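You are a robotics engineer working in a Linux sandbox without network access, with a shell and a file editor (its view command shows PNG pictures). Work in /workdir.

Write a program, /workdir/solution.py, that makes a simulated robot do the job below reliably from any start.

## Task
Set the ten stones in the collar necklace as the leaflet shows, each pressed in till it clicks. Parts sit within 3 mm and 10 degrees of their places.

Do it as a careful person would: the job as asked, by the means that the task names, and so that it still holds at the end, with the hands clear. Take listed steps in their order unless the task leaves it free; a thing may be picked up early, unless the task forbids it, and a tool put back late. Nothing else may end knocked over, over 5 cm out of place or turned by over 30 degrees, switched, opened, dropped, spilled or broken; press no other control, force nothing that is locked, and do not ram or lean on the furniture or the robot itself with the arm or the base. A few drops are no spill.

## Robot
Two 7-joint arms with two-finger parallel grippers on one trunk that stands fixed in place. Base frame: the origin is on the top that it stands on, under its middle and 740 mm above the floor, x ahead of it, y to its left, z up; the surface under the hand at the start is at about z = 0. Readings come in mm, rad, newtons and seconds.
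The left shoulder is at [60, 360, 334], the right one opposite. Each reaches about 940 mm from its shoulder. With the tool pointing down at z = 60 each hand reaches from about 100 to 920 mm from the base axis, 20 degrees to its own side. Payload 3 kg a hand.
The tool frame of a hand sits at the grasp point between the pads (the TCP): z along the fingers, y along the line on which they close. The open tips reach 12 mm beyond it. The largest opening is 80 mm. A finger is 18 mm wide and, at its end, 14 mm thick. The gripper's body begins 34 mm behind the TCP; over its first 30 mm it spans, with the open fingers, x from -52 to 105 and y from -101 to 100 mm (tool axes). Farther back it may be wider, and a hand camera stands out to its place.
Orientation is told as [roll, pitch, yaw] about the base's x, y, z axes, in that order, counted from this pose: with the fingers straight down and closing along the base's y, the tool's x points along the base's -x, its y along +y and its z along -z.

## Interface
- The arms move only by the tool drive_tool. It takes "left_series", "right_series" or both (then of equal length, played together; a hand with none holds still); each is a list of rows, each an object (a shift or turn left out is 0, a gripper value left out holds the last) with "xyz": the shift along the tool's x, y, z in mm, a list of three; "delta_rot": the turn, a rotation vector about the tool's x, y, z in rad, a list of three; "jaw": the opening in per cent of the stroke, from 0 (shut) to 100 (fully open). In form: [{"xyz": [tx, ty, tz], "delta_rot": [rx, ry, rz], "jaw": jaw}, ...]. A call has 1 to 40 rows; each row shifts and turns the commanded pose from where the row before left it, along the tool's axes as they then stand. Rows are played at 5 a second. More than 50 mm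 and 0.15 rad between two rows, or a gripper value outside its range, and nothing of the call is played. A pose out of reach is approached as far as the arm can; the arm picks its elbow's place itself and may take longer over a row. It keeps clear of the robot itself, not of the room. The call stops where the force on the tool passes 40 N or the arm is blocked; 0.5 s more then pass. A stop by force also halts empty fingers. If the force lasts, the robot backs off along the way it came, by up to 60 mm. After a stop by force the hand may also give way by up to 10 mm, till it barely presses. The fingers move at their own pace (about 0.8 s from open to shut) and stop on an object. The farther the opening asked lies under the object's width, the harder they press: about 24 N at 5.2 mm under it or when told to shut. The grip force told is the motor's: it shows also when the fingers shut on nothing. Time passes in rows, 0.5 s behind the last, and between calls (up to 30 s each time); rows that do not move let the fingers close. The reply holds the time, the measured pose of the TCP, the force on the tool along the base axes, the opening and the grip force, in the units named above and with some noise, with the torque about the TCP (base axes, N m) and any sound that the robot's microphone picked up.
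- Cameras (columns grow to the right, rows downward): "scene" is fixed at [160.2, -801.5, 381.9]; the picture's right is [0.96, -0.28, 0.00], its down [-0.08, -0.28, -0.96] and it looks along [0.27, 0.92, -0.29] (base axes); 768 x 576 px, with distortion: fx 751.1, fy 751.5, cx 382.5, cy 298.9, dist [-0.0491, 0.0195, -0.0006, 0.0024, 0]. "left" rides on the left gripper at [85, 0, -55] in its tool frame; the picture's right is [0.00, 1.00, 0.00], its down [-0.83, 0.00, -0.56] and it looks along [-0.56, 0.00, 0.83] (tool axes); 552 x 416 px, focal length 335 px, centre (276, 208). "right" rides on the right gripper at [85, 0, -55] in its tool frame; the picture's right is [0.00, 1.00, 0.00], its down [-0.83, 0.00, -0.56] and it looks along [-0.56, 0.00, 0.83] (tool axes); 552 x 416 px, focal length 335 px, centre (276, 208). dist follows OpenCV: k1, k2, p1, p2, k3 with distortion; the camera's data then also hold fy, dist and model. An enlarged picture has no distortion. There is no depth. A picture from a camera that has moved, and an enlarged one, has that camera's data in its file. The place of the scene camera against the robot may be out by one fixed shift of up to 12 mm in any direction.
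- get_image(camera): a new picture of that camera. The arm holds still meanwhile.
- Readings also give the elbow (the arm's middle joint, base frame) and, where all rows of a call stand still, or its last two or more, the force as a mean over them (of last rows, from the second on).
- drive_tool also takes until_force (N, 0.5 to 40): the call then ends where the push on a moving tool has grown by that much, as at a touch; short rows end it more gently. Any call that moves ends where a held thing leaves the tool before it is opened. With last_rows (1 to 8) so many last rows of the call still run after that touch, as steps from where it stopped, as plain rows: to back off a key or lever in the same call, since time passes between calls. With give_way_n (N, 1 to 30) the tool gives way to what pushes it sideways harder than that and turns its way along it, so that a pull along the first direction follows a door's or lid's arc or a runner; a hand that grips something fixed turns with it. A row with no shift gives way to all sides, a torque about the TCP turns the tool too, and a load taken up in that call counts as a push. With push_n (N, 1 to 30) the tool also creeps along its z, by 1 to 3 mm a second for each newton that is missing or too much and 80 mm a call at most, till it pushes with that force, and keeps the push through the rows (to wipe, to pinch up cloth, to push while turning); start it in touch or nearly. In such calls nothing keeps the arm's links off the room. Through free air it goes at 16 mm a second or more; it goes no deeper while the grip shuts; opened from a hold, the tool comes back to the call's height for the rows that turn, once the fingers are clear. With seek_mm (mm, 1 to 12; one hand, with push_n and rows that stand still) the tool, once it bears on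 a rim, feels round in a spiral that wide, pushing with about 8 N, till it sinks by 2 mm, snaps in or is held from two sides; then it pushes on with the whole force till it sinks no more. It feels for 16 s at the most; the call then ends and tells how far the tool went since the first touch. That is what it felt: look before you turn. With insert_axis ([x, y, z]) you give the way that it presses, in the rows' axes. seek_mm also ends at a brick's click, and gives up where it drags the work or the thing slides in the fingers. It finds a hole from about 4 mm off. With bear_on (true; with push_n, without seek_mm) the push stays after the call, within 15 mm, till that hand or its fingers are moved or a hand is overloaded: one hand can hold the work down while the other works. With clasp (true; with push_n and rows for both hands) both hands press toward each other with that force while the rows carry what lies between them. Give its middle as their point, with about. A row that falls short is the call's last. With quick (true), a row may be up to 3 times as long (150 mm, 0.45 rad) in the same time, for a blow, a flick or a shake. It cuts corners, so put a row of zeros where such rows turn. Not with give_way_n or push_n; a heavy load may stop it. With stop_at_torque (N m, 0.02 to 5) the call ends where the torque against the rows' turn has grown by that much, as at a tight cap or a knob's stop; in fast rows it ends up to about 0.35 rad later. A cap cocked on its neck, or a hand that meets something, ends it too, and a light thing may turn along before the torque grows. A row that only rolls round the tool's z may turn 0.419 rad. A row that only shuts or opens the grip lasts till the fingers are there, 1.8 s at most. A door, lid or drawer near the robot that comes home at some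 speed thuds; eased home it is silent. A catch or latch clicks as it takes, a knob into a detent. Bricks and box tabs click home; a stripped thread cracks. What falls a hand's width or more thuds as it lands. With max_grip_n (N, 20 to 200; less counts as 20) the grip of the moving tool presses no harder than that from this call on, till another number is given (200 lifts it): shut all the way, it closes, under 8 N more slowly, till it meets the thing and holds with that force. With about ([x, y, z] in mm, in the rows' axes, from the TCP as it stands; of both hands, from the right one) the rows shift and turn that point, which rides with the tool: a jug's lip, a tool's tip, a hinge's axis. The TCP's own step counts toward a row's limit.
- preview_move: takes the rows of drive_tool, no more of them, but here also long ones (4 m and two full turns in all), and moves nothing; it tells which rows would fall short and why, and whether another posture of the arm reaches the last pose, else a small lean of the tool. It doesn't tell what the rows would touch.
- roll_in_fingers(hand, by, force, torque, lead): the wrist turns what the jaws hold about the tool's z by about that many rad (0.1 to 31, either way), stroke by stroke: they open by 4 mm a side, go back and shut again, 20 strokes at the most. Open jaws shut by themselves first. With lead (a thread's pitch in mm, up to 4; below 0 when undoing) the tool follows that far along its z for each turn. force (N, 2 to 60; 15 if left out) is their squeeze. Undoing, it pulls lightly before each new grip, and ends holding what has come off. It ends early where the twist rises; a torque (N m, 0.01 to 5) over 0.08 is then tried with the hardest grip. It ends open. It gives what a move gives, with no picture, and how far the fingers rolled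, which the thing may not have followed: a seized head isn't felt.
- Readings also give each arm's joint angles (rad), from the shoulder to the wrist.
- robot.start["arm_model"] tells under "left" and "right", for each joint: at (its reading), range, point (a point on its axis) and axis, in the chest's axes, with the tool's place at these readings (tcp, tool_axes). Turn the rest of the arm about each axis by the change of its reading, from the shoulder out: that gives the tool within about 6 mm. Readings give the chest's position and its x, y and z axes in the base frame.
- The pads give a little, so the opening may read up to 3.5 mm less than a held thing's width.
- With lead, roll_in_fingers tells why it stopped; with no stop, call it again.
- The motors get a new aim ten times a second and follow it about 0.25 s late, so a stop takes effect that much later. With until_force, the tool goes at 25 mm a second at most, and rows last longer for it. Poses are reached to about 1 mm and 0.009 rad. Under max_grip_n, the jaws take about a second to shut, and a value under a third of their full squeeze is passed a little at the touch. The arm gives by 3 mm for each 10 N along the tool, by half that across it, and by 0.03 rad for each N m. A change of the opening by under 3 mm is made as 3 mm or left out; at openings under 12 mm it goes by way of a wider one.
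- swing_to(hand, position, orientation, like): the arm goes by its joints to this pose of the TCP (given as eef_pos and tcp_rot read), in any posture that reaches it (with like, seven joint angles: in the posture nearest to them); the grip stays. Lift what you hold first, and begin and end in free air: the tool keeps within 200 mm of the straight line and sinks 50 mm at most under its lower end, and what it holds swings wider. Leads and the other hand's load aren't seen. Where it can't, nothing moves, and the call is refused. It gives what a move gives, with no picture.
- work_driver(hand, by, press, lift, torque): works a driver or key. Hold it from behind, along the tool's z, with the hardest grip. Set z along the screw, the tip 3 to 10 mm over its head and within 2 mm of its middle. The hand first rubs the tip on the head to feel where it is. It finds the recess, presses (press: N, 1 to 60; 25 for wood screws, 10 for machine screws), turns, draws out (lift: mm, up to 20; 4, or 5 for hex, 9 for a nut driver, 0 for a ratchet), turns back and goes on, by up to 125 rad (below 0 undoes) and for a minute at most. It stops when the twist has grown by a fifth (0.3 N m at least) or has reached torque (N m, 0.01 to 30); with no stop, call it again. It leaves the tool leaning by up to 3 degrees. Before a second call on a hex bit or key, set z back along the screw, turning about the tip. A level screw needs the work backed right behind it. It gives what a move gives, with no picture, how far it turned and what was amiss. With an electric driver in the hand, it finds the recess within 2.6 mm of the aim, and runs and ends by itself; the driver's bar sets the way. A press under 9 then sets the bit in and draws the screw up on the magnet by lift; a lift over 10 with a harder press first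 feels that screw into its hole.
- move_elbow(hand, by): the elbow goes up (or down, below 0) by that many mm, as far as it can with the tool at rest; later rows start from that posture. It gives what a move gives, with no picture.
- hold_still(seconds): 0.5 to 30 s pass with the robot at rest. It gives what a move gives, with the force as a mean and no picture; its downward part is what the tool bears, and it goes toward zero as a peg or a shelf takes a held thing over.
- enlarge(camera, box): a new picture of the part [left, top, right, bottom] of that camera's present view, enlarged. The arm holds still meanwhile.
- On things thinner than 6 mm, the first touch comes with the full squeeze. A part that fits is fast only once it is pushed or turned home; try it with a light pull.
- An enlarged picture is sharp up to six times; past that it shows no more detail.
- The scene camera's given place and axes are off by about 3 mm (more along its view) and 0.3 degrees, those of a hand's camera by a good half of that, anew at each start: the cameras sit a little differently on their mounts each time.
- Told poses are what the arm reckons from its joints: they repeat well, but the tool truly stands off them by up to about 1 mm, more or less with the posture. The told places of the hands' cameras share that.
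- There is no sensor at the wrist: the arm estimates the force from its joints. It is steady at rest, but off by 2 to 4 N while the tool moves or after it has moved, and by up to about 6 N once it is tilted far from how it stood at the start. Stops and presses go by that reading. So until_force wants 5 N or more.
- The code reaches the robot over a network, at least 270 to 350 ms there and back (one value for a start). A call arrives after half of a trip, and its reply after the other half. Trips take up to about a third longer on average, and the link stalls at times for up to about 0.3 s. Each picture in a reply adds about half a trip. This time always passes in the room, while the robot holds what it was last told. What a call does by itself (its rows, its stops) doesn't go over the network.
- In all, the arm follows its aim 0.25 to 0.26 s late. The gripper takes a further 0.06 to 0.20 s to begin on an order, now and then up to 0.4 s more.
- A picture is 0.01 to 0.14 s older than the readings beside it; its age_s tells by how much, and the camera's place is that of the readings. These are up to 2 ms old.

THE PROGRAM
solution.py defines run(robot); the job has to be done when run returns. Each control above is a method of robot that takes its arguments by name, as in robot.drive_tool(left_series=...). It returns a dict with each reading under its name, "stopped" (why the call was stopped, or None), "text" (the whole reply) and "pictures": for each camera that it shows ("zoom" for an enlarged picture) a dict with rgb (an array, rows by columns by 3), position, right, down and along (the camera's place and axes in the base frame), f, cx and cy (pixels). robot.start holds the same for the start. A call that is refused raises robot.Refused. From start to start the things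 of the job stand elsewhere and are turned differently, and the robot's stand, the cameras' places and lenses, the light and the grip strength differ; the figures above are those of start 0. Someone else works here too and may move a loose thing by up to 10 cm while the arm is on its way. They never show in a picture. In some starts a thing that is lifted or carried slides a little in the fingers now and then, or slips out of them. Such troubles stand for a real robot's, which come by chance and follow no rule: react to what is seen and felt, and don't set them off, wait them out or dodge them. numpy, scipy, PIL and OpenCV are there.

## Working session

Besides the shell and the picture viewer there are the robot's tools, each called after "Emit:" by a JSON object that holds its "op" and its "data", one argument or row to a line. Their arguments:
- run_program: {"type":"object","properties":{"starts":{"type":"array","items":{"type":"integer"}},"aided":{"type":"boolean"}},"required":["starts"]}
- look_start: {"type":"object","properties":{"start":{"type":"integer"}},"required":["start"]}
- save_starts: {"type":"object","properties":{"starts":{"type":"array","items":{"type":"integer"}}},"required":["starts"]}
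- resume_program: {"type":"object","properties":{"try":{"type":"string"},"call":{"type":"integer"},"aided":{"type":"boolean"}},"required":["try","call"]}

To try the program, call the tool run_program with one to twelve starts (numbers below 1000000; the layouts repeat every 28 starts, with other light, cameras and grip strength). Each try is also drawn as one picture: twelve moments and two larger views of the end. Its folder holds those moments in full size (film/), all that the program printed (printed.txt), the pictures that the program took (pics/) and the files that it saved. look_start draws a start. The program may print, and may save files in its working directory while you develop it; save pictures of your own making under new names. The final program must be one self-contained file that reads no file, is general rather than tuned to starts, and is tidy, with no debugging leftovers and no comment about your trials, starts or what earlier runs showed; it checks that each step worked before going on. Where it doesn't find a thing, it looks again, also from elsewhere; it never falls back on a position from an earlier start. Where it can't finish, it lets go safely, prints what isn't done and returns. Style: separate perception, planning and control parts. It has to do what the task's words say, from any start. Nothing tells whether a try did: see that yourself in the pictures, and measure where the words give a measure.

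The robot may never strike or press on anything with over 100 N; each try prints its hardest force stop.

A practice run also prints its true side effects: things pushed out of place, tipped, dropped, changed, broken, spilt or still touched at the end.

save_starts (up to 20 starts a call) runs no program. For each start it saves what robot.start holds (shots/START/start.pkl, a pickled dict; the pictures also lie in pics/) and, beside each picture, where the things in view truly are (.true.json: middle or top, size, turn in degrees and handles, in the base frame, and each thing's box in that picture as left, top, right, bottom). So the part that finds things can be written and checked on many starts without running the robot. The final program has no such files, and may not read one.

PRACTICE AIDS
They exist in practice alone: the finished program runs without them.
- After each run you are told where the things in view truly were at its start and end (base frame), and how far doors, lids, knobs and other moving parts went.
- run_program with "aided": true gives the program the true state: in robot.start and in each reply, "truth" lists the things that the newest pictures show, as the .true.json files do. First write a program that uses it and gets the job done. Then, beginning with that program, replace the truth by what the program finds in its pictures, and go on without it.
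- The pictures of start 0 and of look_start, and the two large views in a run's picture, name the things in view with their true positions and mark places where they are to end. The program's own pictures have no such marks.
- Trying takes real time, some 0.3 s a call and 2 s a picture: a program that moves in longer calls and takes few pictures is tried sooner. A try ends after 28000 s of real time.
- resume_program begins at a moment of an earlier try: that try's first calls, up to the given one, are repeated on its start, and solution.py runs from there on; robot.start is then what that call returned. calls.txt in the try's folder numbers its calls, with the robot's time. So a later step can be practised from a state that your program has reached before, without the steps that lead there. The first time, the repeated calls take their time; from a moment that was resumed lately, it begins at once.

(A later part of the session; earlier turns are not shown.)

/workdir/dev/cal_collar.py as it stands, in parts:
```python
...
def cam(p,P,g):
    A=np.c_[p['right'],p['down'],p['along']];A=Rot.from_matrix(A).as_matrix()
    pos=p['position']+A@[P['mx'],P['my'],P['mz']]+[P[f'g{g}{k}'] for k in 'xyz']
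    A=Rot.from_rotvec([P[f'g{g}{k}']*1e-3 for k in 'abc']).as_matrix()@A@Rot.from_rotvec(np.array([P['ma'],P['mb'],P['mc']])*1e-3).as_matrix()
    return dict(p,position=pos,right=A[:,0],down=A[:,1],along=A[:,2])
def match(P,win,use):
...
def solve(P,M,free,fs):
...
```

View /workdir/dev/a.png

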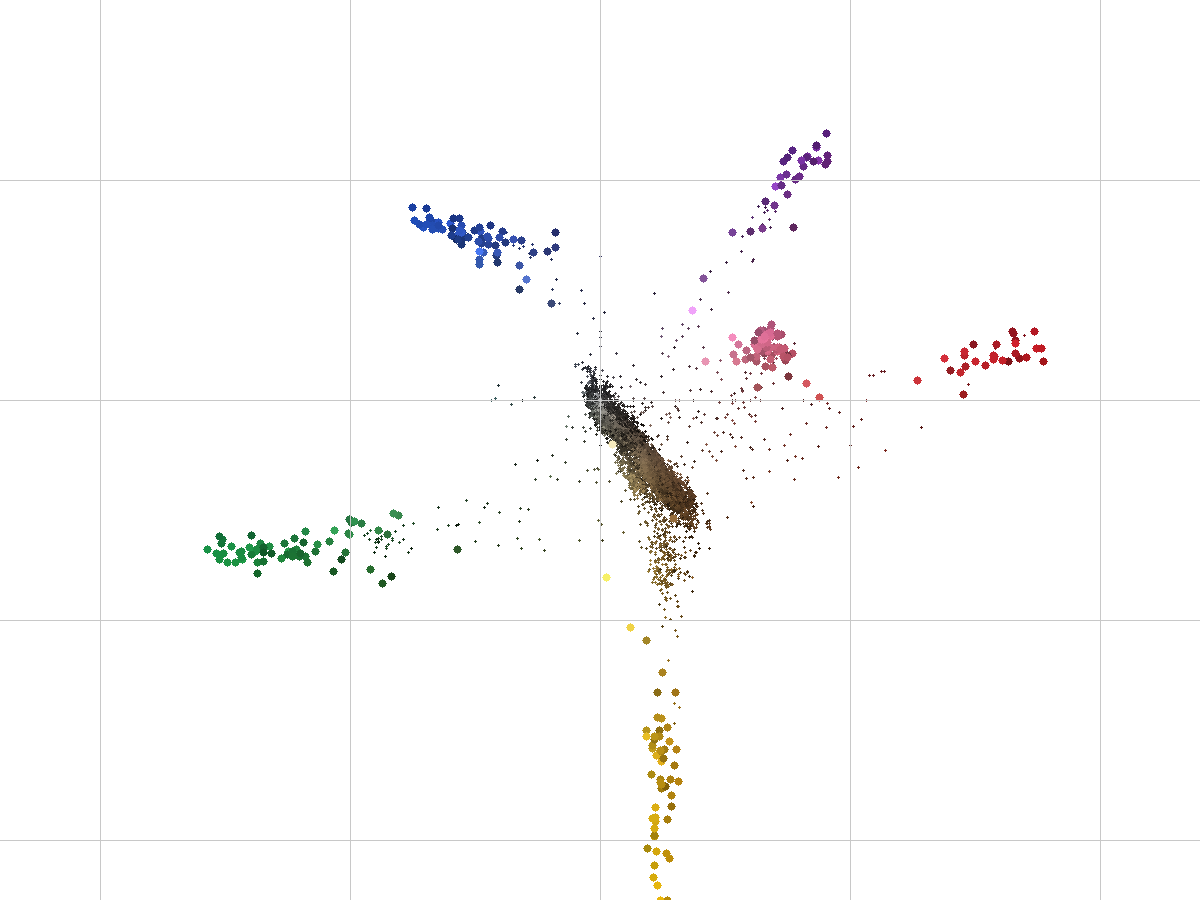

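```bash
mkdir -p /workdir/src && cd /workdir && cat > src/a_shapes.py <<'E'
"""Set the ten stones of the collar necklace as its leaflet shows.

The hand cameras find the collar, the leaflet's stand and the stones. Each stone is picked up,
measured in the fingers, lowered into its bezel and pressed till it clicks.

Lengths are in mm, angles in rad, forces in N. A "frame" is a 4x4 matrix. A "station" is a pose of
a hand written as [x, y, z, lean about x, lean about y, yaw], with a yaw that does not wrap.
"""
from dataclasses import dataclass

import cv2
import numpy as np
from scipy.optimize import least_squares
from scipy.spatial import ConvexHull
from scipy.spatial.transform import Rotation


class Trouble(Exception):
    """A step did not work."""


# ======================================================================================
# Geometry
# ======================================================================================

FINGERS_DOWN = np.diag([-1.0, 1.0, -1.0])


def frame(position=(0, 0, 0), turn=(0, 0, 0)):
    """A frame from a position and a rotation vector or matrix."""
    result = np.eye(4)
    result[:3, :3] = turn if np.ndim(turn) == 2 else Rotation.from_rotvec(turn).as_matrix()
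    result[:3, 3] = position
    return result


def flat_frame(x, y, z, yaw):
    return frame((x, y, z), (0, 0, yaw))


def inverse(pose):
    return frame(-pose[:3, :3].T @ pose[:3, 3], pose[:3, :3].T)


def transform(pose, points):
    return np.asarray(points, float) @ pose[:3, :3].T + pose[:3, 3]


def nudged(pose, change):
    """The frame shifted and turned about its own origin, along the axes that it is given in."""
    return frame(pose[:3, 3] + change[:3], Rotation.from_rotvec(change[3:]).as_matrix() @ pose[:3, :3])


def turn_between(first, second):
    return Rotation.from_matrix(first[:3, :3].T @ second[:3, :3]).as_rotvec()


def yaw_of(pose):
    return np.arctan2(pose[1, 0], pose[0, 0])


def tilt_of(pose):
    return np.arccos(np.clip(pose[2, 2], -1, 1))


def wrapped(angle, period=2 * np.pi):
    return (angle + period / 2) % period - period / 2


def distance(first, second):
    """How far apart two places are, seen from above."""
    return np.hypot(first[0] - second[0], first[1] - second[1])


def heading(angle):
    return np.stack([np.cos(angle), np.sin(angle)], -1)


def unit(vectors):
    return vectors / np.maximum(np.linalg.norm(vectors, axis=-1, keepdims=True), 1e-9)


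def at_height(points, z):
    return np.column_stack([points, np.full(len(points), float(z))])


def grown(polygon, margin):
    """A convex, anticlockwise polygon with each side moved outward."""
    sides = unit(np.roll(polygon, -1, 0) - polygon)
    after = np.column_stack([sides[:, 1], -sides[:, 0]])
    before = np.roll(after, 1, 0)
    return polygon + margin * (after + before) / (1 + (after * before).sum(1))[:, None]


def rectangle(x0, x1, y0, y1):
    return np.array([[x0, y0], [x1, y0], [x1, y1], [x0, y1]], float)


def station_frame(station):
    turn = Rotation.from_rotvec([station[3], station[4], 0]) * Rotation.from_rotvec([0, 0, station[5]])
    return frame(station[:3], turn.as_matrix() @ FINGERS_DOWN)


def frame_station(pose, near_yaw):
    """The station of a hand's frame, with the yaw that is nearest to the given one."""
    upright = pose[:3, :3] @ FINGERS_DOWN
    lean = unit(np.cross([0, 0, 1], upright[:, 2])) * tilt_of(upright)
    yaw = yaw_of(Rotation.from_rotvec(-lean).as_matrix() @ upright)
    return np.r_[pose[:3, 3], lean[:2], near_yaw + wrapped(yaw - near_yaw)]


def raised(station, by):
    return station + [0, 0, by, 0, 0, 0]


def at_level(station, z):
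    return raised(station, z - station[2])


# ======================================================================================
# The parts, and where the leaflet puts them
# ======================================================================================

STONE_SEAM, STONE_GIRDLE, STONE_SHOULDER, STONE_TOP = 6.7, 11.4, 14.0, 16.0


class Cut:
    """A stone's shape: a gold foot, a coloured girdle and a crown. Its origin is under the foot."""

    def __init__(self, outline, symmetry, middle=0.0):
        self.outline = np.array(outline, float)
        self.symmetry = symmetry
        self.middle = np.array([middle, 0, STONE_TOP / 2])
        centre = self.middle[:2]
        between = (self.outline + np.roll(self.outline, 1, 0)) / 2
        self.coloured = np.vstack([
            at_height(self.outline, STONE_SEAM),
            at_height(self.outline, STONE_GIRDLE),
            at_height(centre + (between - centre) * 0.85, STONE_SHOULDER),
            at_height(centre + (self.outline - centre) * 0.5, STONE_TOP)])
        self.corners = np.vstack([at_height(self.outline, 0), self.coloured[len(self.outline):]])


_DOZEN = heading(np.arange(12) * np.pi / 6)
ROUND = Cut(8.5 * _DOZEN, 12)
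OVAL = Cut(_DOZEN * [14, 10.5], 2)
SQUARE = Cut([[9, -6], [9, 6], [6, 9], [-6, 9], [-9, 6], [-9, -6], [-6, -9], [6, -9]], 4)
PEAR = Cut(np.vstack([[[18.5, -1.2], [18.5, 1.2]], 9.5 * _DOZEN[2:11]]), 1, middle=2.5)
CUTS = {"purple": PEAR, "red": OVAL, "green": SQUARE, "pink": ROUND, "yellow": ROUND, "blue": ROUND}

# The collar's frame lies on the bench under the middle of the neck; x points to the neck's opening.
PAD_TOP, BEZEL_FLOOR, PLATE_TOP, BEZEL_RIM = 20.0, 23.0, 22.6, 27.0
PAD = rectangle(-159, 89, -118, 118)
PAD_BRACKETS = [rectangle(48, 80, 118, 146), rectangle(48, 80, -146, -118)]
NECK_CLAMPS = [rectangle(27, 41, 54, 94), rectangle(27, 41, -94, -54), rectangle(56, 78, -42, 42)]
NECK_RADIUS, PLATE_RADIUS = 66.0, 101.0
PLATE_LOBE = np.array([[-70, -55], [-70, 55], [-104, 43], [-125, 25], [-131, 0], [-125, -25], [-104, -43]])
BEZEL_WALL, BEZEL_MOUTH, BEZEL_OUTSIDE, CHAMFER_DEPTH = 0.6, 1.55, 2.9, 1.35
LEAFLET_WIDTH, LEAFLET_HEIGHT, LEAFLET_SLOPE = 420.0, 265.0, np.radians(63)


@dataclass(frozen=True)
class Bezel:
    colour: str
    x: float
    y: float

    @property
    def cut(self):
        return CUTS[self.colour]

    @property
    def seat(self):
        """The frame of a stone that is set here, in the collar's frame."""
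        return frame((self.x, self.y, BEZEL_FLOOR))

    def __str__(self):
        side = "left" if self.y > 0 else "right" if self.y < 0 else "middle"
        return f"{side} {self.colour} stone"


# In the order of the leaflet's steps.
BEZELS = [Bezel("purple", -138.0, 0.0), Bezel("red", -88.0, 0.0)] + [
    Bezel(colour, x, side * y)
    for colour, x, y in [("pink", -117.6, 36.0), ("green", -79.75, 37.2),
                         ("yellow", -24.8, 85.95), ("blue", -56.6, 67.45)]
    for side in (1, -1)]

# The hand, in its tool frame.
FINGER_TIP, FINGER_WIDTH, FINGER_THICKNESS, FULL_OPENING = 12.0, 18.0, 14.0, 80.0
CAMERA_IN_TOOL = frame((85, 0, -55), unit(np.array([[0, 1, 0], [-0.827, 0, -0.562], [-0.562, 0, 0.827]])).T)


@dataclass(eq=False)
class Stone:
    """A loose stone, as last seen."""
    colour: str
    pose: np.ndarray

    @property
    def cut(self):
        return CUTS[self.colour]

    @property
    def middle(self):
        return transform(self.pose, self.cut.middle)

E
cat > src/b_vision.py <<'E'

# ======================================================================================
# Perception: pictures and edge fitting
# ======================================================================================

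class View:
    """A picture with its camera. The mount corrects the told place of a hand's camera."""

    def __init__(self, picture, mount=np.eye(4), gap=None):
        rgb = np.ascontiguousarray(picture["rgb"])
        self.f, self.centre = picture["f"], np.array([picture["cx"], picture["cy"]])
        if "dist" in picture:
            lens = np.array([[self.f, 0, self.centre[0]], [0, self.f, self.centre[1]], [0, 0, 1]])
            rgb = cv2.undistort(rgb, lens, np.asarray(picture["dist"], float))
        self.size = np.array(rgb.shape[1::-1])
        self.log = np.log(cv2.GaussianBlur(rgb.astype(np.float32), (0, 0), 0.7) + 8)
        axes = np.column_stack([picture[name] for name in ("right", "down", "along")])
        self.pose = frame(picture["position"], Rotation.from_matrix(axes).as_matrix()) @ mount
        self.gap = gap

    def pixels(self, in_camera):
        return self.centre + self.f * in_camera[..., :2] / np.maximum(in_camera[..., 2:], 1.0)

    def project(self, points):
        return self.pixels(transform(inverse(self.pose), points))

    def on_level(self, pixel, z):
        """Where the ray through a pixel meets the level z."""
        ray = self.pose[:3, :3] @ np.r_[(pixel - self.centre) / self.f, 1]
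        return self.pose[:3, 3] + ray * (z - self.pose[2, 3]) / min(ray[2], -1e-3)

    def scale_at(self, point):
        """Pixels per mm."""
        return self.f / np.linalg.norm(point - self.pose[:3, 3])

    def shows(self, in_camera, border=3):
        """Which points lie in the picture and are not hidden by the camera's own fingers."""
        pixels = self.pixels(in_camera)
        inside = ((pixels > border) & (pixels < self.size - border)).all(-1) & (in_camera[..., 2] > 1)
        if self.gap is None:
            return inside
        eye = CAMERA_IN_TOOL[:3, 3]
        rays = in_camera @ CAMERA_IN_TOOL[:3, :3].T
        front = eye + rays * (FINGER_WIDTH / 2 - eye[0]) / np.minimum(rays[..., :1], -1e-3)
        sideways, along = np.abs(front[..., 1]) - self.gap / 2, front[..., 2]
        flare = np.maximum(-along - 3, 0)
        hidden = (along < FINGER_TIP + 2) & (sideways > -2 - 0.3 * flare) & (sideways < 18 + 1.5 * flare)
        return inside & ~(hidden & (np.linalg.norm(in_camera, axis=-1) > np.linalg.norm(front - eye, axis=-1)))

    def sample(self, pixels):
        where = (pixels - 0.5).astype(np.float32)
        return cv2.remap(self.log, where[..., 0], where[..., 1], cv2.INTER_LINEAR, borderMode=cv2.BORDER_REPLICATE)


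def edge_samples(starts, ends, spacing):
    """Points along line pieces, clear of the corners, and the line's direction at each."""
    points, directions = [np.zeros((0, 3))], [np.zeros((0, 3))]
    for start, end in zip(starts, ends):
        count = max(int(np.linalg.norm(end - start) / spacing), 1)
        points.append(start + np.outer((np.arange(count) + 1) / (count + 1), end - start))
        directions.append(np.tile(unit(end - start), (count, 1)))
    return np.vstack(points), np.vstack(directions)


def match_edges(view, to_camera, points, directions, window):
    """Look across each model edge, by up to window mm, for the strongest step in the picture.

    Gives the model points that found one, the pixels found, the normals there (scaled to turn
    pixels into mm) and how many points were in sight.
    """
    in_camera = transform(to_camera, points)
    scale = view.f / np.median(in_camera[:, 2])
    reach = max(window * scale, 1.5) + 1
    seen = view.shows(in_camera, reach + 3)
    if not seen.any():
        return points[:0], np.zeros((0, 2)), np.zeros((0, 2)), 0
    points, pixels = points[seen], view.pixels(in_camera[seen])
    along = unit(view.pixels(transform(to_camera, points + 0.1 * directions[seen])) - pixels)
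    across = along[:, ::-1] * [1, -1]
    offsets = np.arange(-np.ceil(reach), np.ceil(reach) + 0.1, 0.5)
    line = pixels[:, None] + offsets[:, None] * across[:, None]
    profile = np.mean([view.sample(line + shift * along[:, None]) for shift in (-2, -1, 0, 1, 2)], 0)
    profile = np.exp(profile / 2)
    steps = np.linalg.norm(profile[:, 4:] - profile[:, :-4], axis=-1)
    best = steps.argmax(1)
    found = (best > 0) & (best < steps.shape[1] - 1) & (steps.max(1) > 0.25)
    rows, best = np.nonzero(found)[0], best[found]
    before, peak, after = (steps[rows, best + k] for k in (-1, 0, 1))
    offset = offsets[best + 2] + 0.25 * (before - after) / (before - 2 * peak + after - 1e-9)
    return points[rows], pixels[rows] + offset[:, None] * across[rows], across[rows] / scale, len(points)


def fit_edges(views, placement, edges, spread, windows):
    """Fit a model to the edges in some views.

    placement(change, view) takes the model to that view's camera, edges(eye, window) lists the
    model's edges that show from there, and spread is how far each entry of change may be from 0.
    Gives the change and the share of the edge points that lie on an edge of the pictures.
    """
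    spread = np.asarray(spread, float)
    change = np.zeros(len(spread))
    for window in windows:
        matches = []
        for view in views:
            to_camera = placement(change, view)
            matches.append(match_edges(view, to_camera, *edges(inverse(to_camera)[:3, 3], window), window))

        def misses(trial):
            return np.concatenate([
                ((view.pixels(transform(placement(trial, view), points)) - pixels) * normals).sum(1)
                for view, (points, pixels, normals, _) in zip(views, matches)])

        noise = max(window / 4, 0.1)
        for _ in range(4):
            miss = misses(change)
            slopes = np.column_stack([(misses(change + step) - miss) / 1e-3 for step in np.diag(spread * 1e-3)])
            weights = 0.25 / (noise ** 2 + miss ** 2)
            normal = slopes.T @ (slopes * weights[:, None]) + np.eye(len(spread))
            change = change - spread * np.linalg.solve(normal, slopes.T @ (weights * miss) + change / spread)
    in_sight = sum(match[3] for match in matches)
    return change, (np.abs(misses(change)) < 2 * noise).sum() / max(in_sight, 20)


# ======================================================================================
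# Perception: the collar and the leaflet
# ======================================================================================

MAP_STEP = 2.0
MAP_X, MAP_Y = np.arange(0, 800, MAP_STEP), np.arange(-600, 600, MAP_STEP)


def from_above(view, z):
    """The view laid on the level z (rows along x, columns along y), and which cells it shows."""
    cells = np.stack(np.broadcast_arrays(MAP_X[:, None], MAP_Y, z), -1)
    in_camera = transform(inverse(view.pose), cells)
    return view.sample(view.pixels(in_camera)), view.shows(in_camera)


def best_placement(respond, yaws):
    """The place and yaw where respond(yaw), a map of scores, is highest; and that score."""
    best = None
    for yaw in yaws:
        _, score, _, (column, row) = cv2.minMaxLoc(respond(yaw))
        if best is None or score > best[1]:
            best = flat_frame(MAP_X[row], MAP_Y[column], 0, yaw), score
    return best


def stencil(yaw, radius):
    """Coordinates of a square of map cells, in a frame at its middle that is turned by yaw."""
    steps = np.arange(-radius, radius + 1, MAP_STEP)
    x, y = np.meshgrid(steps, steps, indexing="ij")
    return x * np.cos(yaw) + y * np.sin(yaw), y * np.cos(yaw) - x * np.sin(yaw)


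def on_plate(x, y):
    """Whether points of the collar's frame lie over its gold plate."""
    radius = np.hypot(x, y)
    lobe = (radius < 132) & (x < 0) & (np.abs(y) < 52 + 0.45 * (x + 86))
    covered = (radius > NECK_RADIUS) & (((radius < PLATE_RADIUS) & (x < -8)) | (lobe & (radius > 90)))
    for bezel in BEZELS:
        covered = covered | (np.hypot(x - bezel.x, y - bezel.y) < 12)
    return covered


def on_pad(x, y, margin=0.0):
    (x0, y0), (x1, y1) = PAD[0] - margin, PAD[2] + margin
    return (x > x0) & (x < x1) & (y > y0) & (y < y1)


def find_collar(view):
    """The collar's rough frame, from its bright shape on the dark pad; None if it is not in view."""
    colours, shown = from_above(view, PLATE_TOP)
    warmth = np.where(shown, colours[..., 0] - 0.5 * colours[..., 2], 0).astype(np.float32)
    warmth[~shown] = np.median(warmth[shown])

    def respond(yaw):
        x, y = stencil(yaw, 200)
        gold = on_plate(x, y)
        dark = on_pad(x, y) & ~gold
        return cv2.filter2D(warmth, -1, (gold / gold.sum() - dark / dark.sum()).astype(np.float32))

    pose, _ = best_placement(respond, np.radians(np.arange(-180, 180, 6)))
    pose, contrast = best_placement(respond, yaw_of(pose) + np.radians(np.arange(-5, 6)))
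    return pose if contrast > 0.5 else None


def find_leaflet(views):
    """The frame of the middle of the leaflet's bottom edge, x pointing behind it; or None."""
    rises, counts = 0.0, 0.0
    for view in views:
        colours, shown = from_above(view, 0.0)
        near, far = colours[:-4], colours[4:]
        paper = far[..., 0] - far[..., 2] < 0.45
        rise = np.clip(far[..., 2] - near[..., 2], -0.3, 0.9) * paper * (near[..., 0] - near[..., 2] > 0.35)
        shown = shown[:-4] & shown[4:]
        rises = rises + np.pad(rise * shown, ((2, 2), (0, 0)))
        counts = counts + np.pad(shown, ((2, 2), (0, 0)))
    rises = (rises / np.maximum(counts, 1)).astype(np.float32)

    def respond(yaw):
        x, y = stencil(yaw, LEAFLET_WIDTH / 2)
        edge = np.maximum(1 - np.abs(x) / 4, 0) * (np.abs(y) < LEAFLET_WIDTH / 2)
        return cv2.filter2D(rises, -1, (edge / edge.sum()).astype(np.float32))

    pose, score = best_placement(respond, np.radians(np.arange(-40, 40.5, 1)))
    return pose if score > 0.35 else None


class CollarEdges:
    """The edges of the pad, the plate and the given (empty) bezels, in the collar's frame."""

    def __init__(self, bezels):
        def ring(polygon, z, spacing):
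            corners = at_height(polygon, z)
            return edge_samples(corners, np.roll(corners, -1, 0), spacing)

        def arc(radius, degrees, sense):
            out = heading(np.radians(degrees))
            return at_height(radius * out, PLATE_TOP), at_height(sense * out[:, ::-1] * [-1, 1], 0)

        # Each part shows while the eye lies outside of it by so much for each mm of height.
        self.outline = [(*ring(PAD, PAD_TOP, 8), -np.inf, 0.0),
                        (*arc(NECK_RADIUS, np.arange(100, 261, 2), -1), -np.inf, 0.3),
                        (*arc(PLATE_RADIUS, np.r_[111:147:1.5, 214:250:1.5], 1), -np.inf, 0.3)]
        self.detail = self.outline[1:]
        for bezel in bezels:
            for margin, z, least, most in [(BEZEL_OUTSIDE, BEZEL_RIM, 0.2, np.inf),
                                           (BEZEL_MOUTH, BEZEL_RIM, -np.inf, 0.5),
                                           (BEZEL_WALL, BEZEL_RIM - CHAMFER_DEPTH, -np.inf, 0.4),
                                           (BEZEL_WALL, BEZEL_FLOOR, -np.inf, -0.3)]:
                polygon = grown(bezel.cut.outline, margin) + [bezel.x, bezel.y]
                self.detail.append((*ring(polygon, z, 1.6), least, most))

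    def __call__(self, eye, window):
        shown = []
        for points, directions, least, most in self.outline if window > 0.8 else self.detail:
            to_eye = eye - points
            outside = (to_eye[:, 0] * directions[:, 1] - to_eye[:, 1] * directions[:, 0]) / to_eye[:, 2]
            shown.append(np.hstack([points, directions])[(outside > least) & (outside < most)])
        return np.hsplit(np.vstack(shown), 2)


def calibrate(views, rough):
    """The collar's frame and the camera's mount, from views of one hand turned different ways."""
    def parts(change):
        return nudged(rough, np.r_[change[:2], 0, 0, 0, change[2]]), frame(change[3:6], change[6:])

    def placement(change, view):
        collar, mount = parts(change)
        return inverse(view.pose @ mount) @ collar

    change, share = fit_edges(views, placement, CollarEdges(BEZELS), [8, 8, 0.05] + [2.5] * 3 + [0.005] * 3,
                              (9, 6, 3, 1.5, 1.0, 0.6, 0.5, 0.4))
    if share < 0.45:
        raise Trouble("the collar's edges are not where they were expected")
    return parts(change)


def refit_collar(view, collar, bezels, about):
    """The collar's frame as one close view shows it, given a frame that is nearly right."""
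    def moved(change):
        return nudged(frame(about), change) @ frame(-about) @ collar

    change, share = fit_edges([view], lambda change, view: inverse(view.pose) @ moved(change),
                              CollarEdges(bezels), [0.4] * 3 + [0.002] * 3, (0.8, 0.6, 0.5))
    return moved(change), share

E
cat > src/c_stones.py <<'E'

# ======================================================================================
# Perception: the stones
# ======================================================================================

SUPPORT_DIRECTIONS = heading(np.arange(48) * np.pi / 24)


def colour_mask(view, colour):
    """Which pixels have a stone's colour, judged by the ratios of red and blue to green."""
    red, blue = view.log[..., 0] - view.log[..., 1], view.log[..., 2] - view.log[..., 1]
    mask = {"green": lambda: (red < -0.22) & (blue < 0.1),
            "blue": lambda: (blue > 0.27) & (red < 0.12),
            "purple": lambda: (blue > 0.2) & (red > 0.15) & (blue > 0.65 * red),
            "pink": lambda: (red + blue > 0.36) & (red > 0.2) & (red < 1.15) & (blue > -0.08) & (blue < 0.8 * red),
            "red": lambda: (red > 0.5) & (red + blue > 0.45) & (blue < 0.3 * red),
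            "yellow": lambda: (blue < -0.95) & (red < 0.45)}[colour]()
    return cv2.morphologyEx(mask.astype(np.uint8), cv2.MORPH_OPEN, np.ones((3, 3), np.uint8))


def colour_patches(view, colour, z):
    """Stone-sized patches of a colour: their places on the level z, and their outlines."""
    mask = colour_mask(view, colour)
    redness = view.log[..., 0] - view.log[..., 1]
    patches = []
    for contour in cv2.findContours(mask, cv2.RETR_EXTERNAL, cv2.CHAIN_APPROX_NONE)[0]:
        hull = cv2.convexHull(contour)
        pixel, radius = cv2.minEnclosingCircle(hull)
        place = view.on_level(np.add(pixel, 0.5), z)
        scale = view.scale_at(place)
        if not (5 < (radius + 0.5) / scale < 21 and cv2.contourArea(hull) / scale ** 2 > 50):
            continue
        inside = cv2.drawContours(np.zeros_like(mask), [hull], 0, 1, -1) > 0
        if colour not in ("red", "pink") or (np.percentile(redness[inside], 75) > 1.0) == (colour == "red"):
            patches.append((place, hull[:, 0] + 0.5))
    return patches


def fit_outline(view, cut, outline, guess, spread):
    """Fit the coloured part of a stone to a patch's outline. Gives its frame and the miss in mm."""
    measured = (outline @ SUPPORT_DIRECTIONS.T).max(0) + 0.5
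    scale = view.scale_at(guess[:3, 3])
    to_camera = inverse(view.pose)
    spread = np.asarray(spread, float)

    def misses(change):
        pixels = view.pixels(transform(to_camera @ nudged(guess, change * spread), cut.coloured))
        return ((pixels @ SUPPORT_DIRECTIONS.T).max(0) - measured) / scale

    def residuals(change):
        miss = misses(change) / 0.3
        return np.r_[miss / (1 + miss ** 2) ** 0.25, change]

    change = least_squares(residuals, np.zeros(6), method="lm", max_nfev=200).x
    return nudged(guess, change * spread), np.abs(misses(change)).mean()


def spun(pose, cut, count):
    """A stone's frame turned about its middle to so many different-looking yaws."""
    return [pose @ frame(cut.middle, (0, 0, yaw)) @ frame(-cut.middle)
            for yaw in np.arange(count) * 2 * np.pi / cut.symmetry / count]


class StoneEdges:
    """The outline of a stone as seen from an eye, with the seam and the girdle's upper edge."""

    def __init__(self, cut):
        self.hull = ConvexHull(cut.corners)
        self.cut = cut

    def __call__(self, eye, window):
        hull, outline = self.hull, self.cut.outline
        facing = hull.equations @ np.r_[eye, 1] > 0
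        pairs = np.array([np.delete(hull.simplices[face], k) for face in np.nonzero(facing)[0]
                          for k in range(3) if not facing[hull.neighbors[face, k]]])
        starts, ends = [hull.points[pairs[:, 0]]], [hull.points[pairs[:, 1]]]
        following = np.roll(outline, -1, 0)
        sides, to_eye = unit(following - outline), unit(eye[:2] - outline)
        front = to_eye[:, 0] * sides[:, 1] - to_eye[:, 1] * sides[:, 0] > 0.3
        for z in (STONE_SEAM, STONE_GIRDLE):
            starts.append(at_height(outline[front], z))
            ends.append(at_height(following[front], z))
        return edge_samples(np.vstack(starts), np.vstack(ends), 0.8)


def fit_stone_edges(view, cut, pose, spread):
    """Refine a stone's frame on its edges. Gives the frame and the share of edges that were found."""
    change, share = fit_edges([view], lambda change, view: inverse(view.pose) @ nudged(pose, change),
                              StoneEdges(cut), spread, (0.9, 0.6, 0.4, 0.3))
    return nudged(pose, change), share


def nearest_patch(view, colour, place, within):
    patches = [patch for patch in colour_patches(view, colour, place[2]) if distance(patch[0], place) < within]
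    return min(patches, key=lambda patch: distance(patch[0], place), default=None)


def measure_lying(view, colour, place, level):
    """The stone of that colour that lies near a place on the given level; or None."""
    cut = CUTS[colour]
    patch = nearest_patch(view, colour, np.r_[place[:2], level + STONE_GIRDLE], 22)
    if patch is None:
        return None
    centre, outline = patch
    upright = frame(np.r_[centre[:2] - cut.middle[:2], level])
    pose, miss = min((fit_outline(view, cut, outline, guess, [10, 10, 0.5, 0.005, 0.005, 2])
                      for guess in spun(upright, cut, max(8 // cut.symmetry, 2))), key=lambda fit: fit[1])
    note("lying", colour, pose[:3, 3].round(1), np.degrees(yaw_of(pose)).round(1), round(miss, 2))
    return Stone(colour, flat_frame(*pose[:2, 3], level, yaw_of(pose))) if miss < 0.8 else None


def measure_held(view, colour, expected):
    """The frame of the stone between the fingers; or None if it does not show clearly."""
    cut = CUTS[colour]
    patch = nearest_patch(view, colour, transform(expected, [0, 0, STONE_GIRDLE]), 20)
    if patch is None:
        return None
    rough, miss = fit_outline(view, cut, patch[1], expected, [3, 3, 1.0, 0.1, 0.1, 0.3])
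    pose, share = fit_stone_edges(view, cut, rough, [1.5, 1.5, 1.5, 0.05, 0.05, 0.1])
    note("held", colour, "rough", (rough - expected)[:3, 3].round(2), np.degrees(turn_between(expected, rough)).round(1), round(miss, 2), "fine", (pose - expected)[:3, 3].round(2), np.degrees(turn_between(expected, pose)).round(1), round(share, 2))
    return pose if share > 0.3 else None

E
cat > src/d_plan.py <<'E'

# ======================================================================================
# Planning
# ======================================================================================

SIDES = {"left": 1, "right": -1}
SHOULDERS = {"left": (60.0, 360.0), "right": (60.0, -360.0)}
WRIST_RANGE = (-3.55, 1.98)
TRAVEL_LEVEL, HIGH_LEVEL = 72.0, 330.0
GRIP_HEIGHT = 6.5 + FINGER_TIP
APPROACH_HEIGHT = 26.0


def box_points(x0, x1, y0, y1, z0, z1):
    axes = [np.linspace(low, high, int(abs(high - low) / 15) + 2) for low, high in ((x0, x1), (y0, y1), (z0, z1))]
    return np.stack(np.meshgrid(*axes), -1).reshape(-1, 3)


HAND_BODY = np.vstack([box_points(-52, 35, -101, 101, -34, -110), box_points(35, 105, -25, 25, -34, -75),
                       box_points(-62, 62, -62, 62, -110, -260), box_points(-9, 9, -35, 35, -34, 12)])


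def finger_points(opening):
    half = box_points(-FINGER_WIDTH / 2, FINGER_WIDTH / 2, opening / 2, opening / 2 + FINGER_THICKNESS,
                      FINGER_TIP - 10, FINGER_TIP)
    corners = np.unique(half, axis=0)
    between = (corners[:, None] + corners[None]).reshape(-1, 3) / 2
    half = np.unique(between, axis=0)
    return np.vstack([half, half * [1, -1, 1]])


def prism_gap(points, polygon, top):
    """About how far points stay off an upright, convex prism."""
    sides = unit(np.roll(polygon, -1, 0) - polygon)
    offsets = points[:, None, :2] - polygon
    outside = (offsets[..., 0] * sides[:, 1] - offsets[..., 1] * sides[:, 0]).max(1)
    return np.maximum(outside, points[:, 2] - top).min()


class Bench:
    """What is known of the bench, and how far a hand stays off it."""

    def __init__(self, collar, leaflet):
        self.collar, self.leaflet = collar, leaflet
        self.loose, self.filled = [], []

    @property
    def neck(self):
        """The free, level place on the pad in the middle of the neck."""
        return transform(self.collar, [0, 0, PAD_TOP])

    @property
    def empty(self):
        return [bezel for bezel in BEZELS if bezel not in self.filled]

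    def level_at(self, place):
        x, y, _ = transform(inverse(self.collar), np.r_[place[:2], 0])
        return PLATE_TOP if on_plate(x, y) else PAD_TOP if on_pad(x, y) else 0.0

    def may_hold_stone(self, place):
        """Whether a place is on this job's part of the bench, and neither a set stone nor a picture."""
        behind, sideways, _ = transform(inverse(self.leaflet), place)
        if behind > 0 and abs(sideways) < LEAFLET_WIDTH / 2 + behind:
            return False
        x, y, _ = transform(inverse(self.collar), place)
        return (behind < 120 and abs(y) < 560
                and all(distance((x, y), (bezel.x, bezel.y)) > 12 for bezel in self.filled))

    def leaflet_gap(self, points, width=LEAFLET_WIDTH):
        behind, sideways, up = transform(inverse(self.leaflet), points).T
        off_face = up * np.cos(LEAFLET_SLOPE) - behind * np.sin(LEAFLET_SLOPE)
        return np.max([off_face, up - LEAFLET_HEIGHT, np.abs(sideways) - width / 2 - 15], 0).min()

    def fixture_gap(self, points):
        points = transform(inverse(self.collar), points)
        prisms = [(PAD, PAD_TOP)] + [(bracket, 9.0) for bracket in PAD_BRACKETS]
        prisms += [(clamp, 36.0) for clamp in NECK_CLAMPS]
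        prisms += [(bezel.cut.outline + [bezel.x, bezel.y], BEZEL_FLOOR + STONE_TOP) for bezel in self.filled]
        return min(prism_gap(points, *prism) for prism in prisms)

    def stone_gap(self, points, but=None):
        return min((prism_gap(points, grown(stone.cut.outline, 0) @ stone.pose[:2, :2].T + stone.pose[:2, 3],
                              stone.pose[2, 3] + STONE_TOP)
                    for stone in self.loose if stone is not but), default=np.inf)

    def body_gap(self, station):
        points = transform(station_frame(station), HAND_BODY)
        body = points[HAND_BODY[:, 2] < -33]
        return min(self.leaflet_gap(points), self.fixture_gap(body), body[:, 2].min() - STONE_TOP)

    def back_row_gap(self, station):
        """How far the hand stays in front of the row that the leaflet and the stock stand in."""
        return self.leaflet_gap(transform(station_frame(station), HAND_BODY), width=np.inf)

    def finger_gap(self, station, opening, but=None):
        points = transform(station_frame(station), finger_points(opening))
        return min(self.fixture_gap(points), self.stone_gap(points, but), self.leaflet_gap(points))

    def is_clear(self, path):
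        """Whether the hand's body stays off the bench's things along a list of stations."""
        return all(self.body_gap(station) > 2 for start, end in zip(path, path[1:])
                   for station in steps_between(start, end, 25, 0.15))


def steps_between(start, end, longest_shift, largest_turn):
    count = int(np.ceil(max(np.linalg.norm((end - start)[:3]) / longest_shift,
                            np.linalg.norm((end - start)[3:]) / largest_turn, 1)))
    return [start + (end - start) * (k + 1) / count for k in range(count)]


def wrist_angle(hand, station):
    """About where the last joint stands at a station."""
    x, y = station[:2] - SHOULDERS[hand]
    return SIDES[hand] * (station[5] - np.arctan2(y, x))


def wound(hand, pose):
    """The station of a frame with the winding that suits the wrist, or None if none does."""
    station = frame_station(pose, 0.0)
    angle = wrist_angle(hand, station)
    middle = np.mean(WRIST_RANGE)
    station[5] += SIDES[hand] * (middle + wrapped(angle - middle) - angle)
    return station if WRIST_RANGE[0] < wrist_angle(hand, station) < WRIST_RANGE[1] else None


def routes(start, end, hub):
    """Ways from one station to another: up, across and down; straight, or turning over the hub."""
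    for least in (TRAVEL_LEVEL, 170.0):
        leave, arrive = at_level(start, max(start[2], least)), at_level(end, max(end[2], least))
        yield [start, leave, arrive, end]
        yield [start, leave, np.r_[hub[:2], leave[2:]], np.r_[hub[:2], arrive[2:]], arrive, end]


@dataclass
class Grip:
    """A way to take a stone: which hand, where, and how wide the fingers open."""
    hand: str
    station: np.ndarray
    width: float
    opening: float
    cost: float


def grip_across(cut, angle):
    """For fingers that close across the direction angle of a stone's own frame: the point between
    their contacts, the stone's width there, and how far the contacts are from facing each other."""
    along, across = cut.outline @ heading(angle), cut.outline @ heading(angle + np.pi / 2)
    first, second = along[across > across.max() - 0.3], along[across < across.min() + 0.3]
    skew = max(first.min() - second.max(), second.min() - first.max(), 0)
    middle = heading(angle) * (first.mean() + second.mean()) / 2
    return middle + heading(angle + np.pi / 2) * (across.max() + across.min()) / 2, np.ptp(across), skew


def plan_settings(bench, hand, collar, bezel, in_tool, width):
    """Stations that put a held stone into its seat, with their costs, best first."""
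    options = []
    for k in range(bezel.cut.symmetry):
        seat = collar @ bezel.seat @ flat_frame(0, 0, 0, 2 * np.pi * k / bezel.cut.symmetry)
        station = wound(hand, seat @ inverse(in_tool))
        if station is None:
            continue
        room = bench.finger_gap(station, width + 5)
        if room > 0.8 and bench.body_gap(station) > 5:
            cost = 0.5 * abs(station[5] + 0.4 * SIDES[hand]) + 0.4 * max(5 - room, 0)
            options.append((cost, station))
    return sorted(options, key=lambda option: option[0])


def plan_grips(bench, stone, bezel):
    """Ways to take an upright stone that clear its surroundings, best first."""
    grips, known_settings = [], {}
    away_from_leaflet = -bench.leaflet[:2, 1]
    for angle in np.radians(np.arange(0, 360, 7.5)):
        middle, width, skew = grip_across(stone.cut, angle)
        position = transform(stone.pose, np.r_[middle, GRIP_HEIGHT])
        for lean in (0.0, 0.17):
            pose = station_frame(np.r_[position + [0, 0, 4 * lean], lean * away_from_leaflet,
                                       yaw_of(stone.pose) + angle])
            for hand in SIDES:
                station = wound(hand, pose)
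                if station is None or abs(wrapped(station[5] - yaw_of(bench.leaflet))) * lean > 0.1:
                    continue
                body_room = bench.body_gap(station)
                if body_room < 3:
                    continue
                opening = next((width + extra for extra in (14, 10, 6)
                                if bench.finger_gap(station, width + extra, stone) > 1 + extra / 5), None)
                if opening is None:
                    continue
                key = hand, round(wrapped(angle, 2 * np.pi / stone.cut.symmetry), 3), lean
                if key not in known_settings:
                    known_settings[key] = plan_settings(bench, hand, bench.collar, bezel,
                                                        inverse(pose) @ stone.pose, width)
                settings = known_settings[key]
                cost = (settings[0][0] if settings else 6.0) + 0.5 * skew + 0.15 * (width - 17) + 12 * lean
                cost += 0.2 * (14 - opening + width) + 0.2 * max(15 - min(body_room, bench.back_row_gap(station)), 0)
                cost += 0.4 * abs(wrist_angle(hand, station) + 0.2) + max(-SIDES[hand] * position[1], 0) / 120
                cost += crowding(hand, station)
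                grips.append(Grip(hand, station, width, opening, cost))
    return sorted(grips, key=lambda grip: grip.cost)


def crowding(hand, station):
    """A cost for poses that bring the hand close to the robot's own column or shoulders."""
    outline = transform(station_frame(station), HAND_BODY)[:, :2]
    cost = max(260 - distance(station, SHOULDERS[hand]), 0) / 25
    for place, radius in [((0, 0), 75), (SHOULDERS["left"], 115), (SHOULDERS["right"], 115)]:
        cost += max(radius - np.linalg.norm(outline - place, axis=1).min(), 0) / 8
    return cost


def viewing_station(hand, target, yaw, reach):
    """The station with the fingers down at which the camera looks at a target from so far."""
    pose = station_frame([0, 0, 0, 0, 0, yaw])
    return np.r_[target - transform(pose @ CAMERA_IN_TOOL, [0, 0, reach]), 0, 0, yaw]

E
cat > src/e_arm.py <<'E'

# ======================================================================================
# Control: one arm
# ======================================================================================

ROWS_PER_CALL = 40
STILL = {"xyz": [0, 0, 0]}


def rows_along(path, longest_shift, largest_turn):
    """The rows of drive_tool for a list of stations."""
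    stations = path[:1]
    for start, end in zip(path, path[1:]):
        if not np.allclose(start, end):
            stations += steps_between(start, end, longest_shift, largest_turn)
    poses = [station_frame(station) for station in stations]
    return [{"xyz": (inverse(before) @ after)[:3, 3].tolist(), "delta_rot": turn_between(before, after).tolist()}
            for before, after in zip(poses, poses[1:])]


class Arm:
    """Moves one hand, keeps track of its commanded station and takes its pictures."""

    def __init__(self, robot, hand):
        self.robot, self.hand = robot, hand
        self.reading = robot.start
        self.station = frame_station(self.pose, 0.0)
        self.mount = np.eye(4)
        self.collar = None
        self.sounds = ""

    @property
    def pose(self):
        turn = Rotation.from_euler("xyz", self.reading[f"{self.hand}_tcp_rot"]).as_matrix() @ FINGERS_DOWN
        return frame(self.reading[f"{self.hand}_eef_pos"], turn)

    @property
    def gap(self):
        return self.reading[f"{self.hand}_finger_gap"]

    @property
    def lag(self):
        """How far the hand stands off its commanded station."""
        return frame_station(self.pose, self.station[5]) - self.station

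    def can_follow(self, path):
        rows = rows_along(path, 150, 0.6)
        if not rows:
            return True
        try:
            return "fall short" not in self.robot.preview_move(**{f"{self.hand}_series": rows})["text"]
        except self.robot.Refused:
            return False

    def play(self, rows, **options):
        """Play rows. Gives whether all of them ran; if not, the hand's station is where it stands."""
        for first in range(0, len(rows), ROWS_PER_CALL):
            series = {f"{self.hand}_series": rows[first:first + ROWS_PER_CALL]}
            self.reading = self.robot.drive_tool(**series, **options)
            self.sounds += str(self.reading.get("heard", ""))
            if self.reading["stopped"]:
                self.station = frame_station(self.pose, self.wrist_yaw())
                return False
        return True

    def wrist_yaw(self):
        """The hand's yaw as its last joint tells it: rough, but with the right winding."""
        station = frame_station(self.pose, 0.0)
        joint = self.reading[f"{self.hand}_joint angles"][6]
        return station[5] + SIDES[self.hand] * (joint - wrist_angle(self.hand, station))

    def follow(self, path, step=35.0, opening=None, **options):
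        """Go through free air along stations, and check that the hand got there."""
        rows = rows_along([self.station] + list(path), step, 0.14) or [dict(STILL)]
        if opening is not None:
            rows[0]["jaw"] = 100 * opening / FULL_OPENING
        self.station = path[-1].copy()
        if not self.play(rows, **options):
            raise Trouble(f"the {self.hand} hand {self.reading['stopped']}")
        lag = self.lag
        if np.linalg.norm(lag[:3]) > 3 or np.linalg.norm(lag[3:]) > 0.03:
            self.station = frame_station(self.pose, self.wrist_yaw())
            raise Trouble(f"the {self.hand} hand did not get to its place")

    def settle(self, station, step=35.0):
        """Go to a near station, and take out what the hand then stands off it."""
        self.follow([station], step)
        if np.linalg.norm(self.lag[:3]) > 0.9:
            self.station = self.station + np.r_[self.lag[:3], 0, 0, 0]
            self.follow([station], step)

    def push_to(self, z, step=1.5):
        """Command a height that the hand may not reach; it then pushes like a spring.

        Gives how far it stays above that height.
        """
        target = at_level(self.station, z)
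        rows = rows_along([self.station, target], step, 0.14) + [STILL]
        self.station = target
        self.play(rows)
        return self.pose[2, 3] - z

    def set_jaws(self, opening):
        self.play([{"xyz": [0, 0, 0], "jaw": 100 * opening / FULL_OPENING}] + [STILL] * 3)

    def picture(self):
        return View(self.robot.get_image(camera=self.hand)["pictures"][self.hand], self.mount, self.gap)

    def close_up(self, point, width):
        """An enlarged picture that spans about width mm round a point."""
        full = self.robot.start["pictures"][self.hand]
        size = np.array(full["rgb"].shape[1::-1])
        x, y, depth = transform(inverse(self.pose @ CAMERA_IN_TOOL @ self.mount), point)
        half = np.clip(full["f"] * width / depth / size[0], 1 / 6, 1) * size / 2
        middle = np.clip([full["cx"], full["cy"]] + full["f"] * np.array([x, y]) / depth, half, size - half)
        box = np.round(np.r_[middle - half, middle + half]).astype(int).tolist()
        return View(self.robot.enlarge(camera=self.hand, box=box)["pictures"]["zoom"], self.mount, self.gap)

E
cat > src/f_task.py <<'E'

# ======================================================================================
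# Control: the job
# ======================================================================================

# Places (x, sideways) and forward leans from which a hand looks over its half of the bench.
LOOKOUTS = [(330, 170, 0.2), (300, 170, 0.75), (440, 330, 0.3), (400, 60, 0.45), (330, 330, 0.7)]
PARKING = (450, 400, 0.0)
ATTEMPTS = 6


def high_station(hand, x, sideways, lean):
    return np.array([x, SIDES[hand] * sideways, HIGH_LEVEL, 0, lean, 0], float)


class Setter:
    """Does the job, step by step."""

    def __init__(self, robot):
        self.robot = robot
        self.arms = {hand: Arm(robot, hand) for hand in SIDES}
        self.bench = None

    # ---- moving about

    def route(self, arm, end):
        """A way for the arm to a station that clears the bench and the robot; or None."""
        hub = self.bench.neck - [70, 0, 0]
        clear = [path for path in routes(arm.station, end, hub) if self.bench.is_clear(path)]
        return next((path for path in clear if arm.can_follow(path)), None)

    def travel(self, arm, end, **options):
        path = self.route(arm, end)
        if path is None:
            raise Trouble(f"the {arm.hand} hand has no clear way")
        arm.follow(path[1:], **options)

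    def park(self, arm):
        parking = high_station(arm.hand, *PARKING)
        if not np.allclose(arm.station, parking):
            self.travel(arm, parking)

    def make_room_for(self, arm):
        for other in self.arms.values():
            if other is not arm:
                self.park(other)

    # ---- looking

    def get_bearings(self):
        """Find the collar and the leaflet, and set each hand's camera right on the collar."""
        for arm in self.arms.values():
            top = at_level(arm.station, max(arm.station[2], HIGH_LEVEL))
            arm.follow([top, high_station(arm.hand, *PARKING)], opening=FULL_OPENING)
        views, collar, leaflet = [], None, None
        for lookout in LOOKOUTS:
            for arm in self.arms.values():
                arm.follow([high_station(arm.hand, *lookout)])
                views.append(arm.picture())
                arm.follow([high_station(arm.hand, *PARKING)])
                if collar is None:
                    collar = find_collar(views[-1])
            leaflet = find_leaflet(views)
            if collar is not None and leaflet is not None:
                break
        else:
            raise Trouble("the collar or its leaflet is not to be seen")
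        note("collar", collar[:2, 3], np.degrees(yaw_of(collar)), "leaflet", leaflet[:2, 3], np.degrees(yaw_of(leaflet)))
        self.bench = Bench(collar, leaflet)
        for arm in self.arms.values():
            self.make_room_for(arm)
            self.calibrate(arm)

    def calibrate(self, arm):
        middle = transform(self.bench.collar, [-70, 0, PLATE_TOP])
        views = []
        for yaw in SIDES[arm.hand] * np.array([0.6, -0.3, -1.3]):
            self.travel(arm, viewing_station(arm.hand, middle, yaw, 190))
            views += [arm.picture(), arm.close_up(middle, 170)]
        arm.collar, arm.mount = calibrate(views, self.bench.collar)
        note("calibrated", arm.hand, arm.collar[:2, 3].round(2), np.degrees(yaw_of(arm.collar)).round(2), arm.mount[:3, 3].round(2), (turn_between(np.eye(4), arm.mount) * 1000).round(1))
        self.bench.collar = arm.collar

    def missing(self, colour):
        """How many stones of a colour are still needed and have not been seen."""
        return (sum(bezel.colour == colour for bezel in self.bench.empty)
                - sum(stone.colour == colour for stone in self.bench.loose))

    def look_for_stones(self, arm):
        """Add the missing stones that the hand's camera sees from where it is."""
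        bench, view = self.bench, arm.picture()
        for colour in CUTS:
            places = [place for place, _ in colour_patches(view, colour, STONE_GIRDLE)]
            for place in sorted(places, key=lambda place: distance(place, bench.neck)):
                known = any(distance(place, stone.middle) < 14 for stone in bench.loose)
                level = bench.level_at(place)
                if self.missing(colour) <= 0 or known or level > 0 or not bench.may_hold_stone(place):
                    continue
                stone = measure_lying(arm.close_up(place, 60), colour, place, level)
                if stone is not None:
                    bench.loose.append(stone)

    def survey(self):
        for lookout in LOOKOUTS:
            for arm in reversed(self.arms.values()):
                if not any(self.missing(colour) > 0 for colour in CUTS):
                    return
                self.make_room_for(arm)
                self.travel(arm, high_station(arm.hand, *lookout), opening=FULL_OPENING)
                self.look_for_stones(arm)

    # ---- handling a stone

    def choose_grip(self, stone, bezel):
        grips = plan_grips(self.bench, stone, bezel)
        for k, grip in enumerate(grips[:40]):
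            arm = self.arms[grip.hand]
            self.make_room_for(arm)
            path = self.route(arm, grip.station)
            if path is not None:
                note("grip", k, "of", len(grips), grip.hand, grip.station.round(2), round(grip.width, 1), round(grip.cost, 2), len(path))
                return arm, grip, path
        raise Trouble(f"no hand can get at the {stone.colour} stone")

    def pick(self, stone, bezel):
        """Take a stone. Gives the arm and the stone's frame in the tool's."""
        arm, grip, path = self.choose_grip(stone, bezel)
        arm.follow(path[1:-1] + [raised(grip.station, APPROACH_HEIGHT)], opening=grip.opening)
        self.bench.loose.remove(stone)
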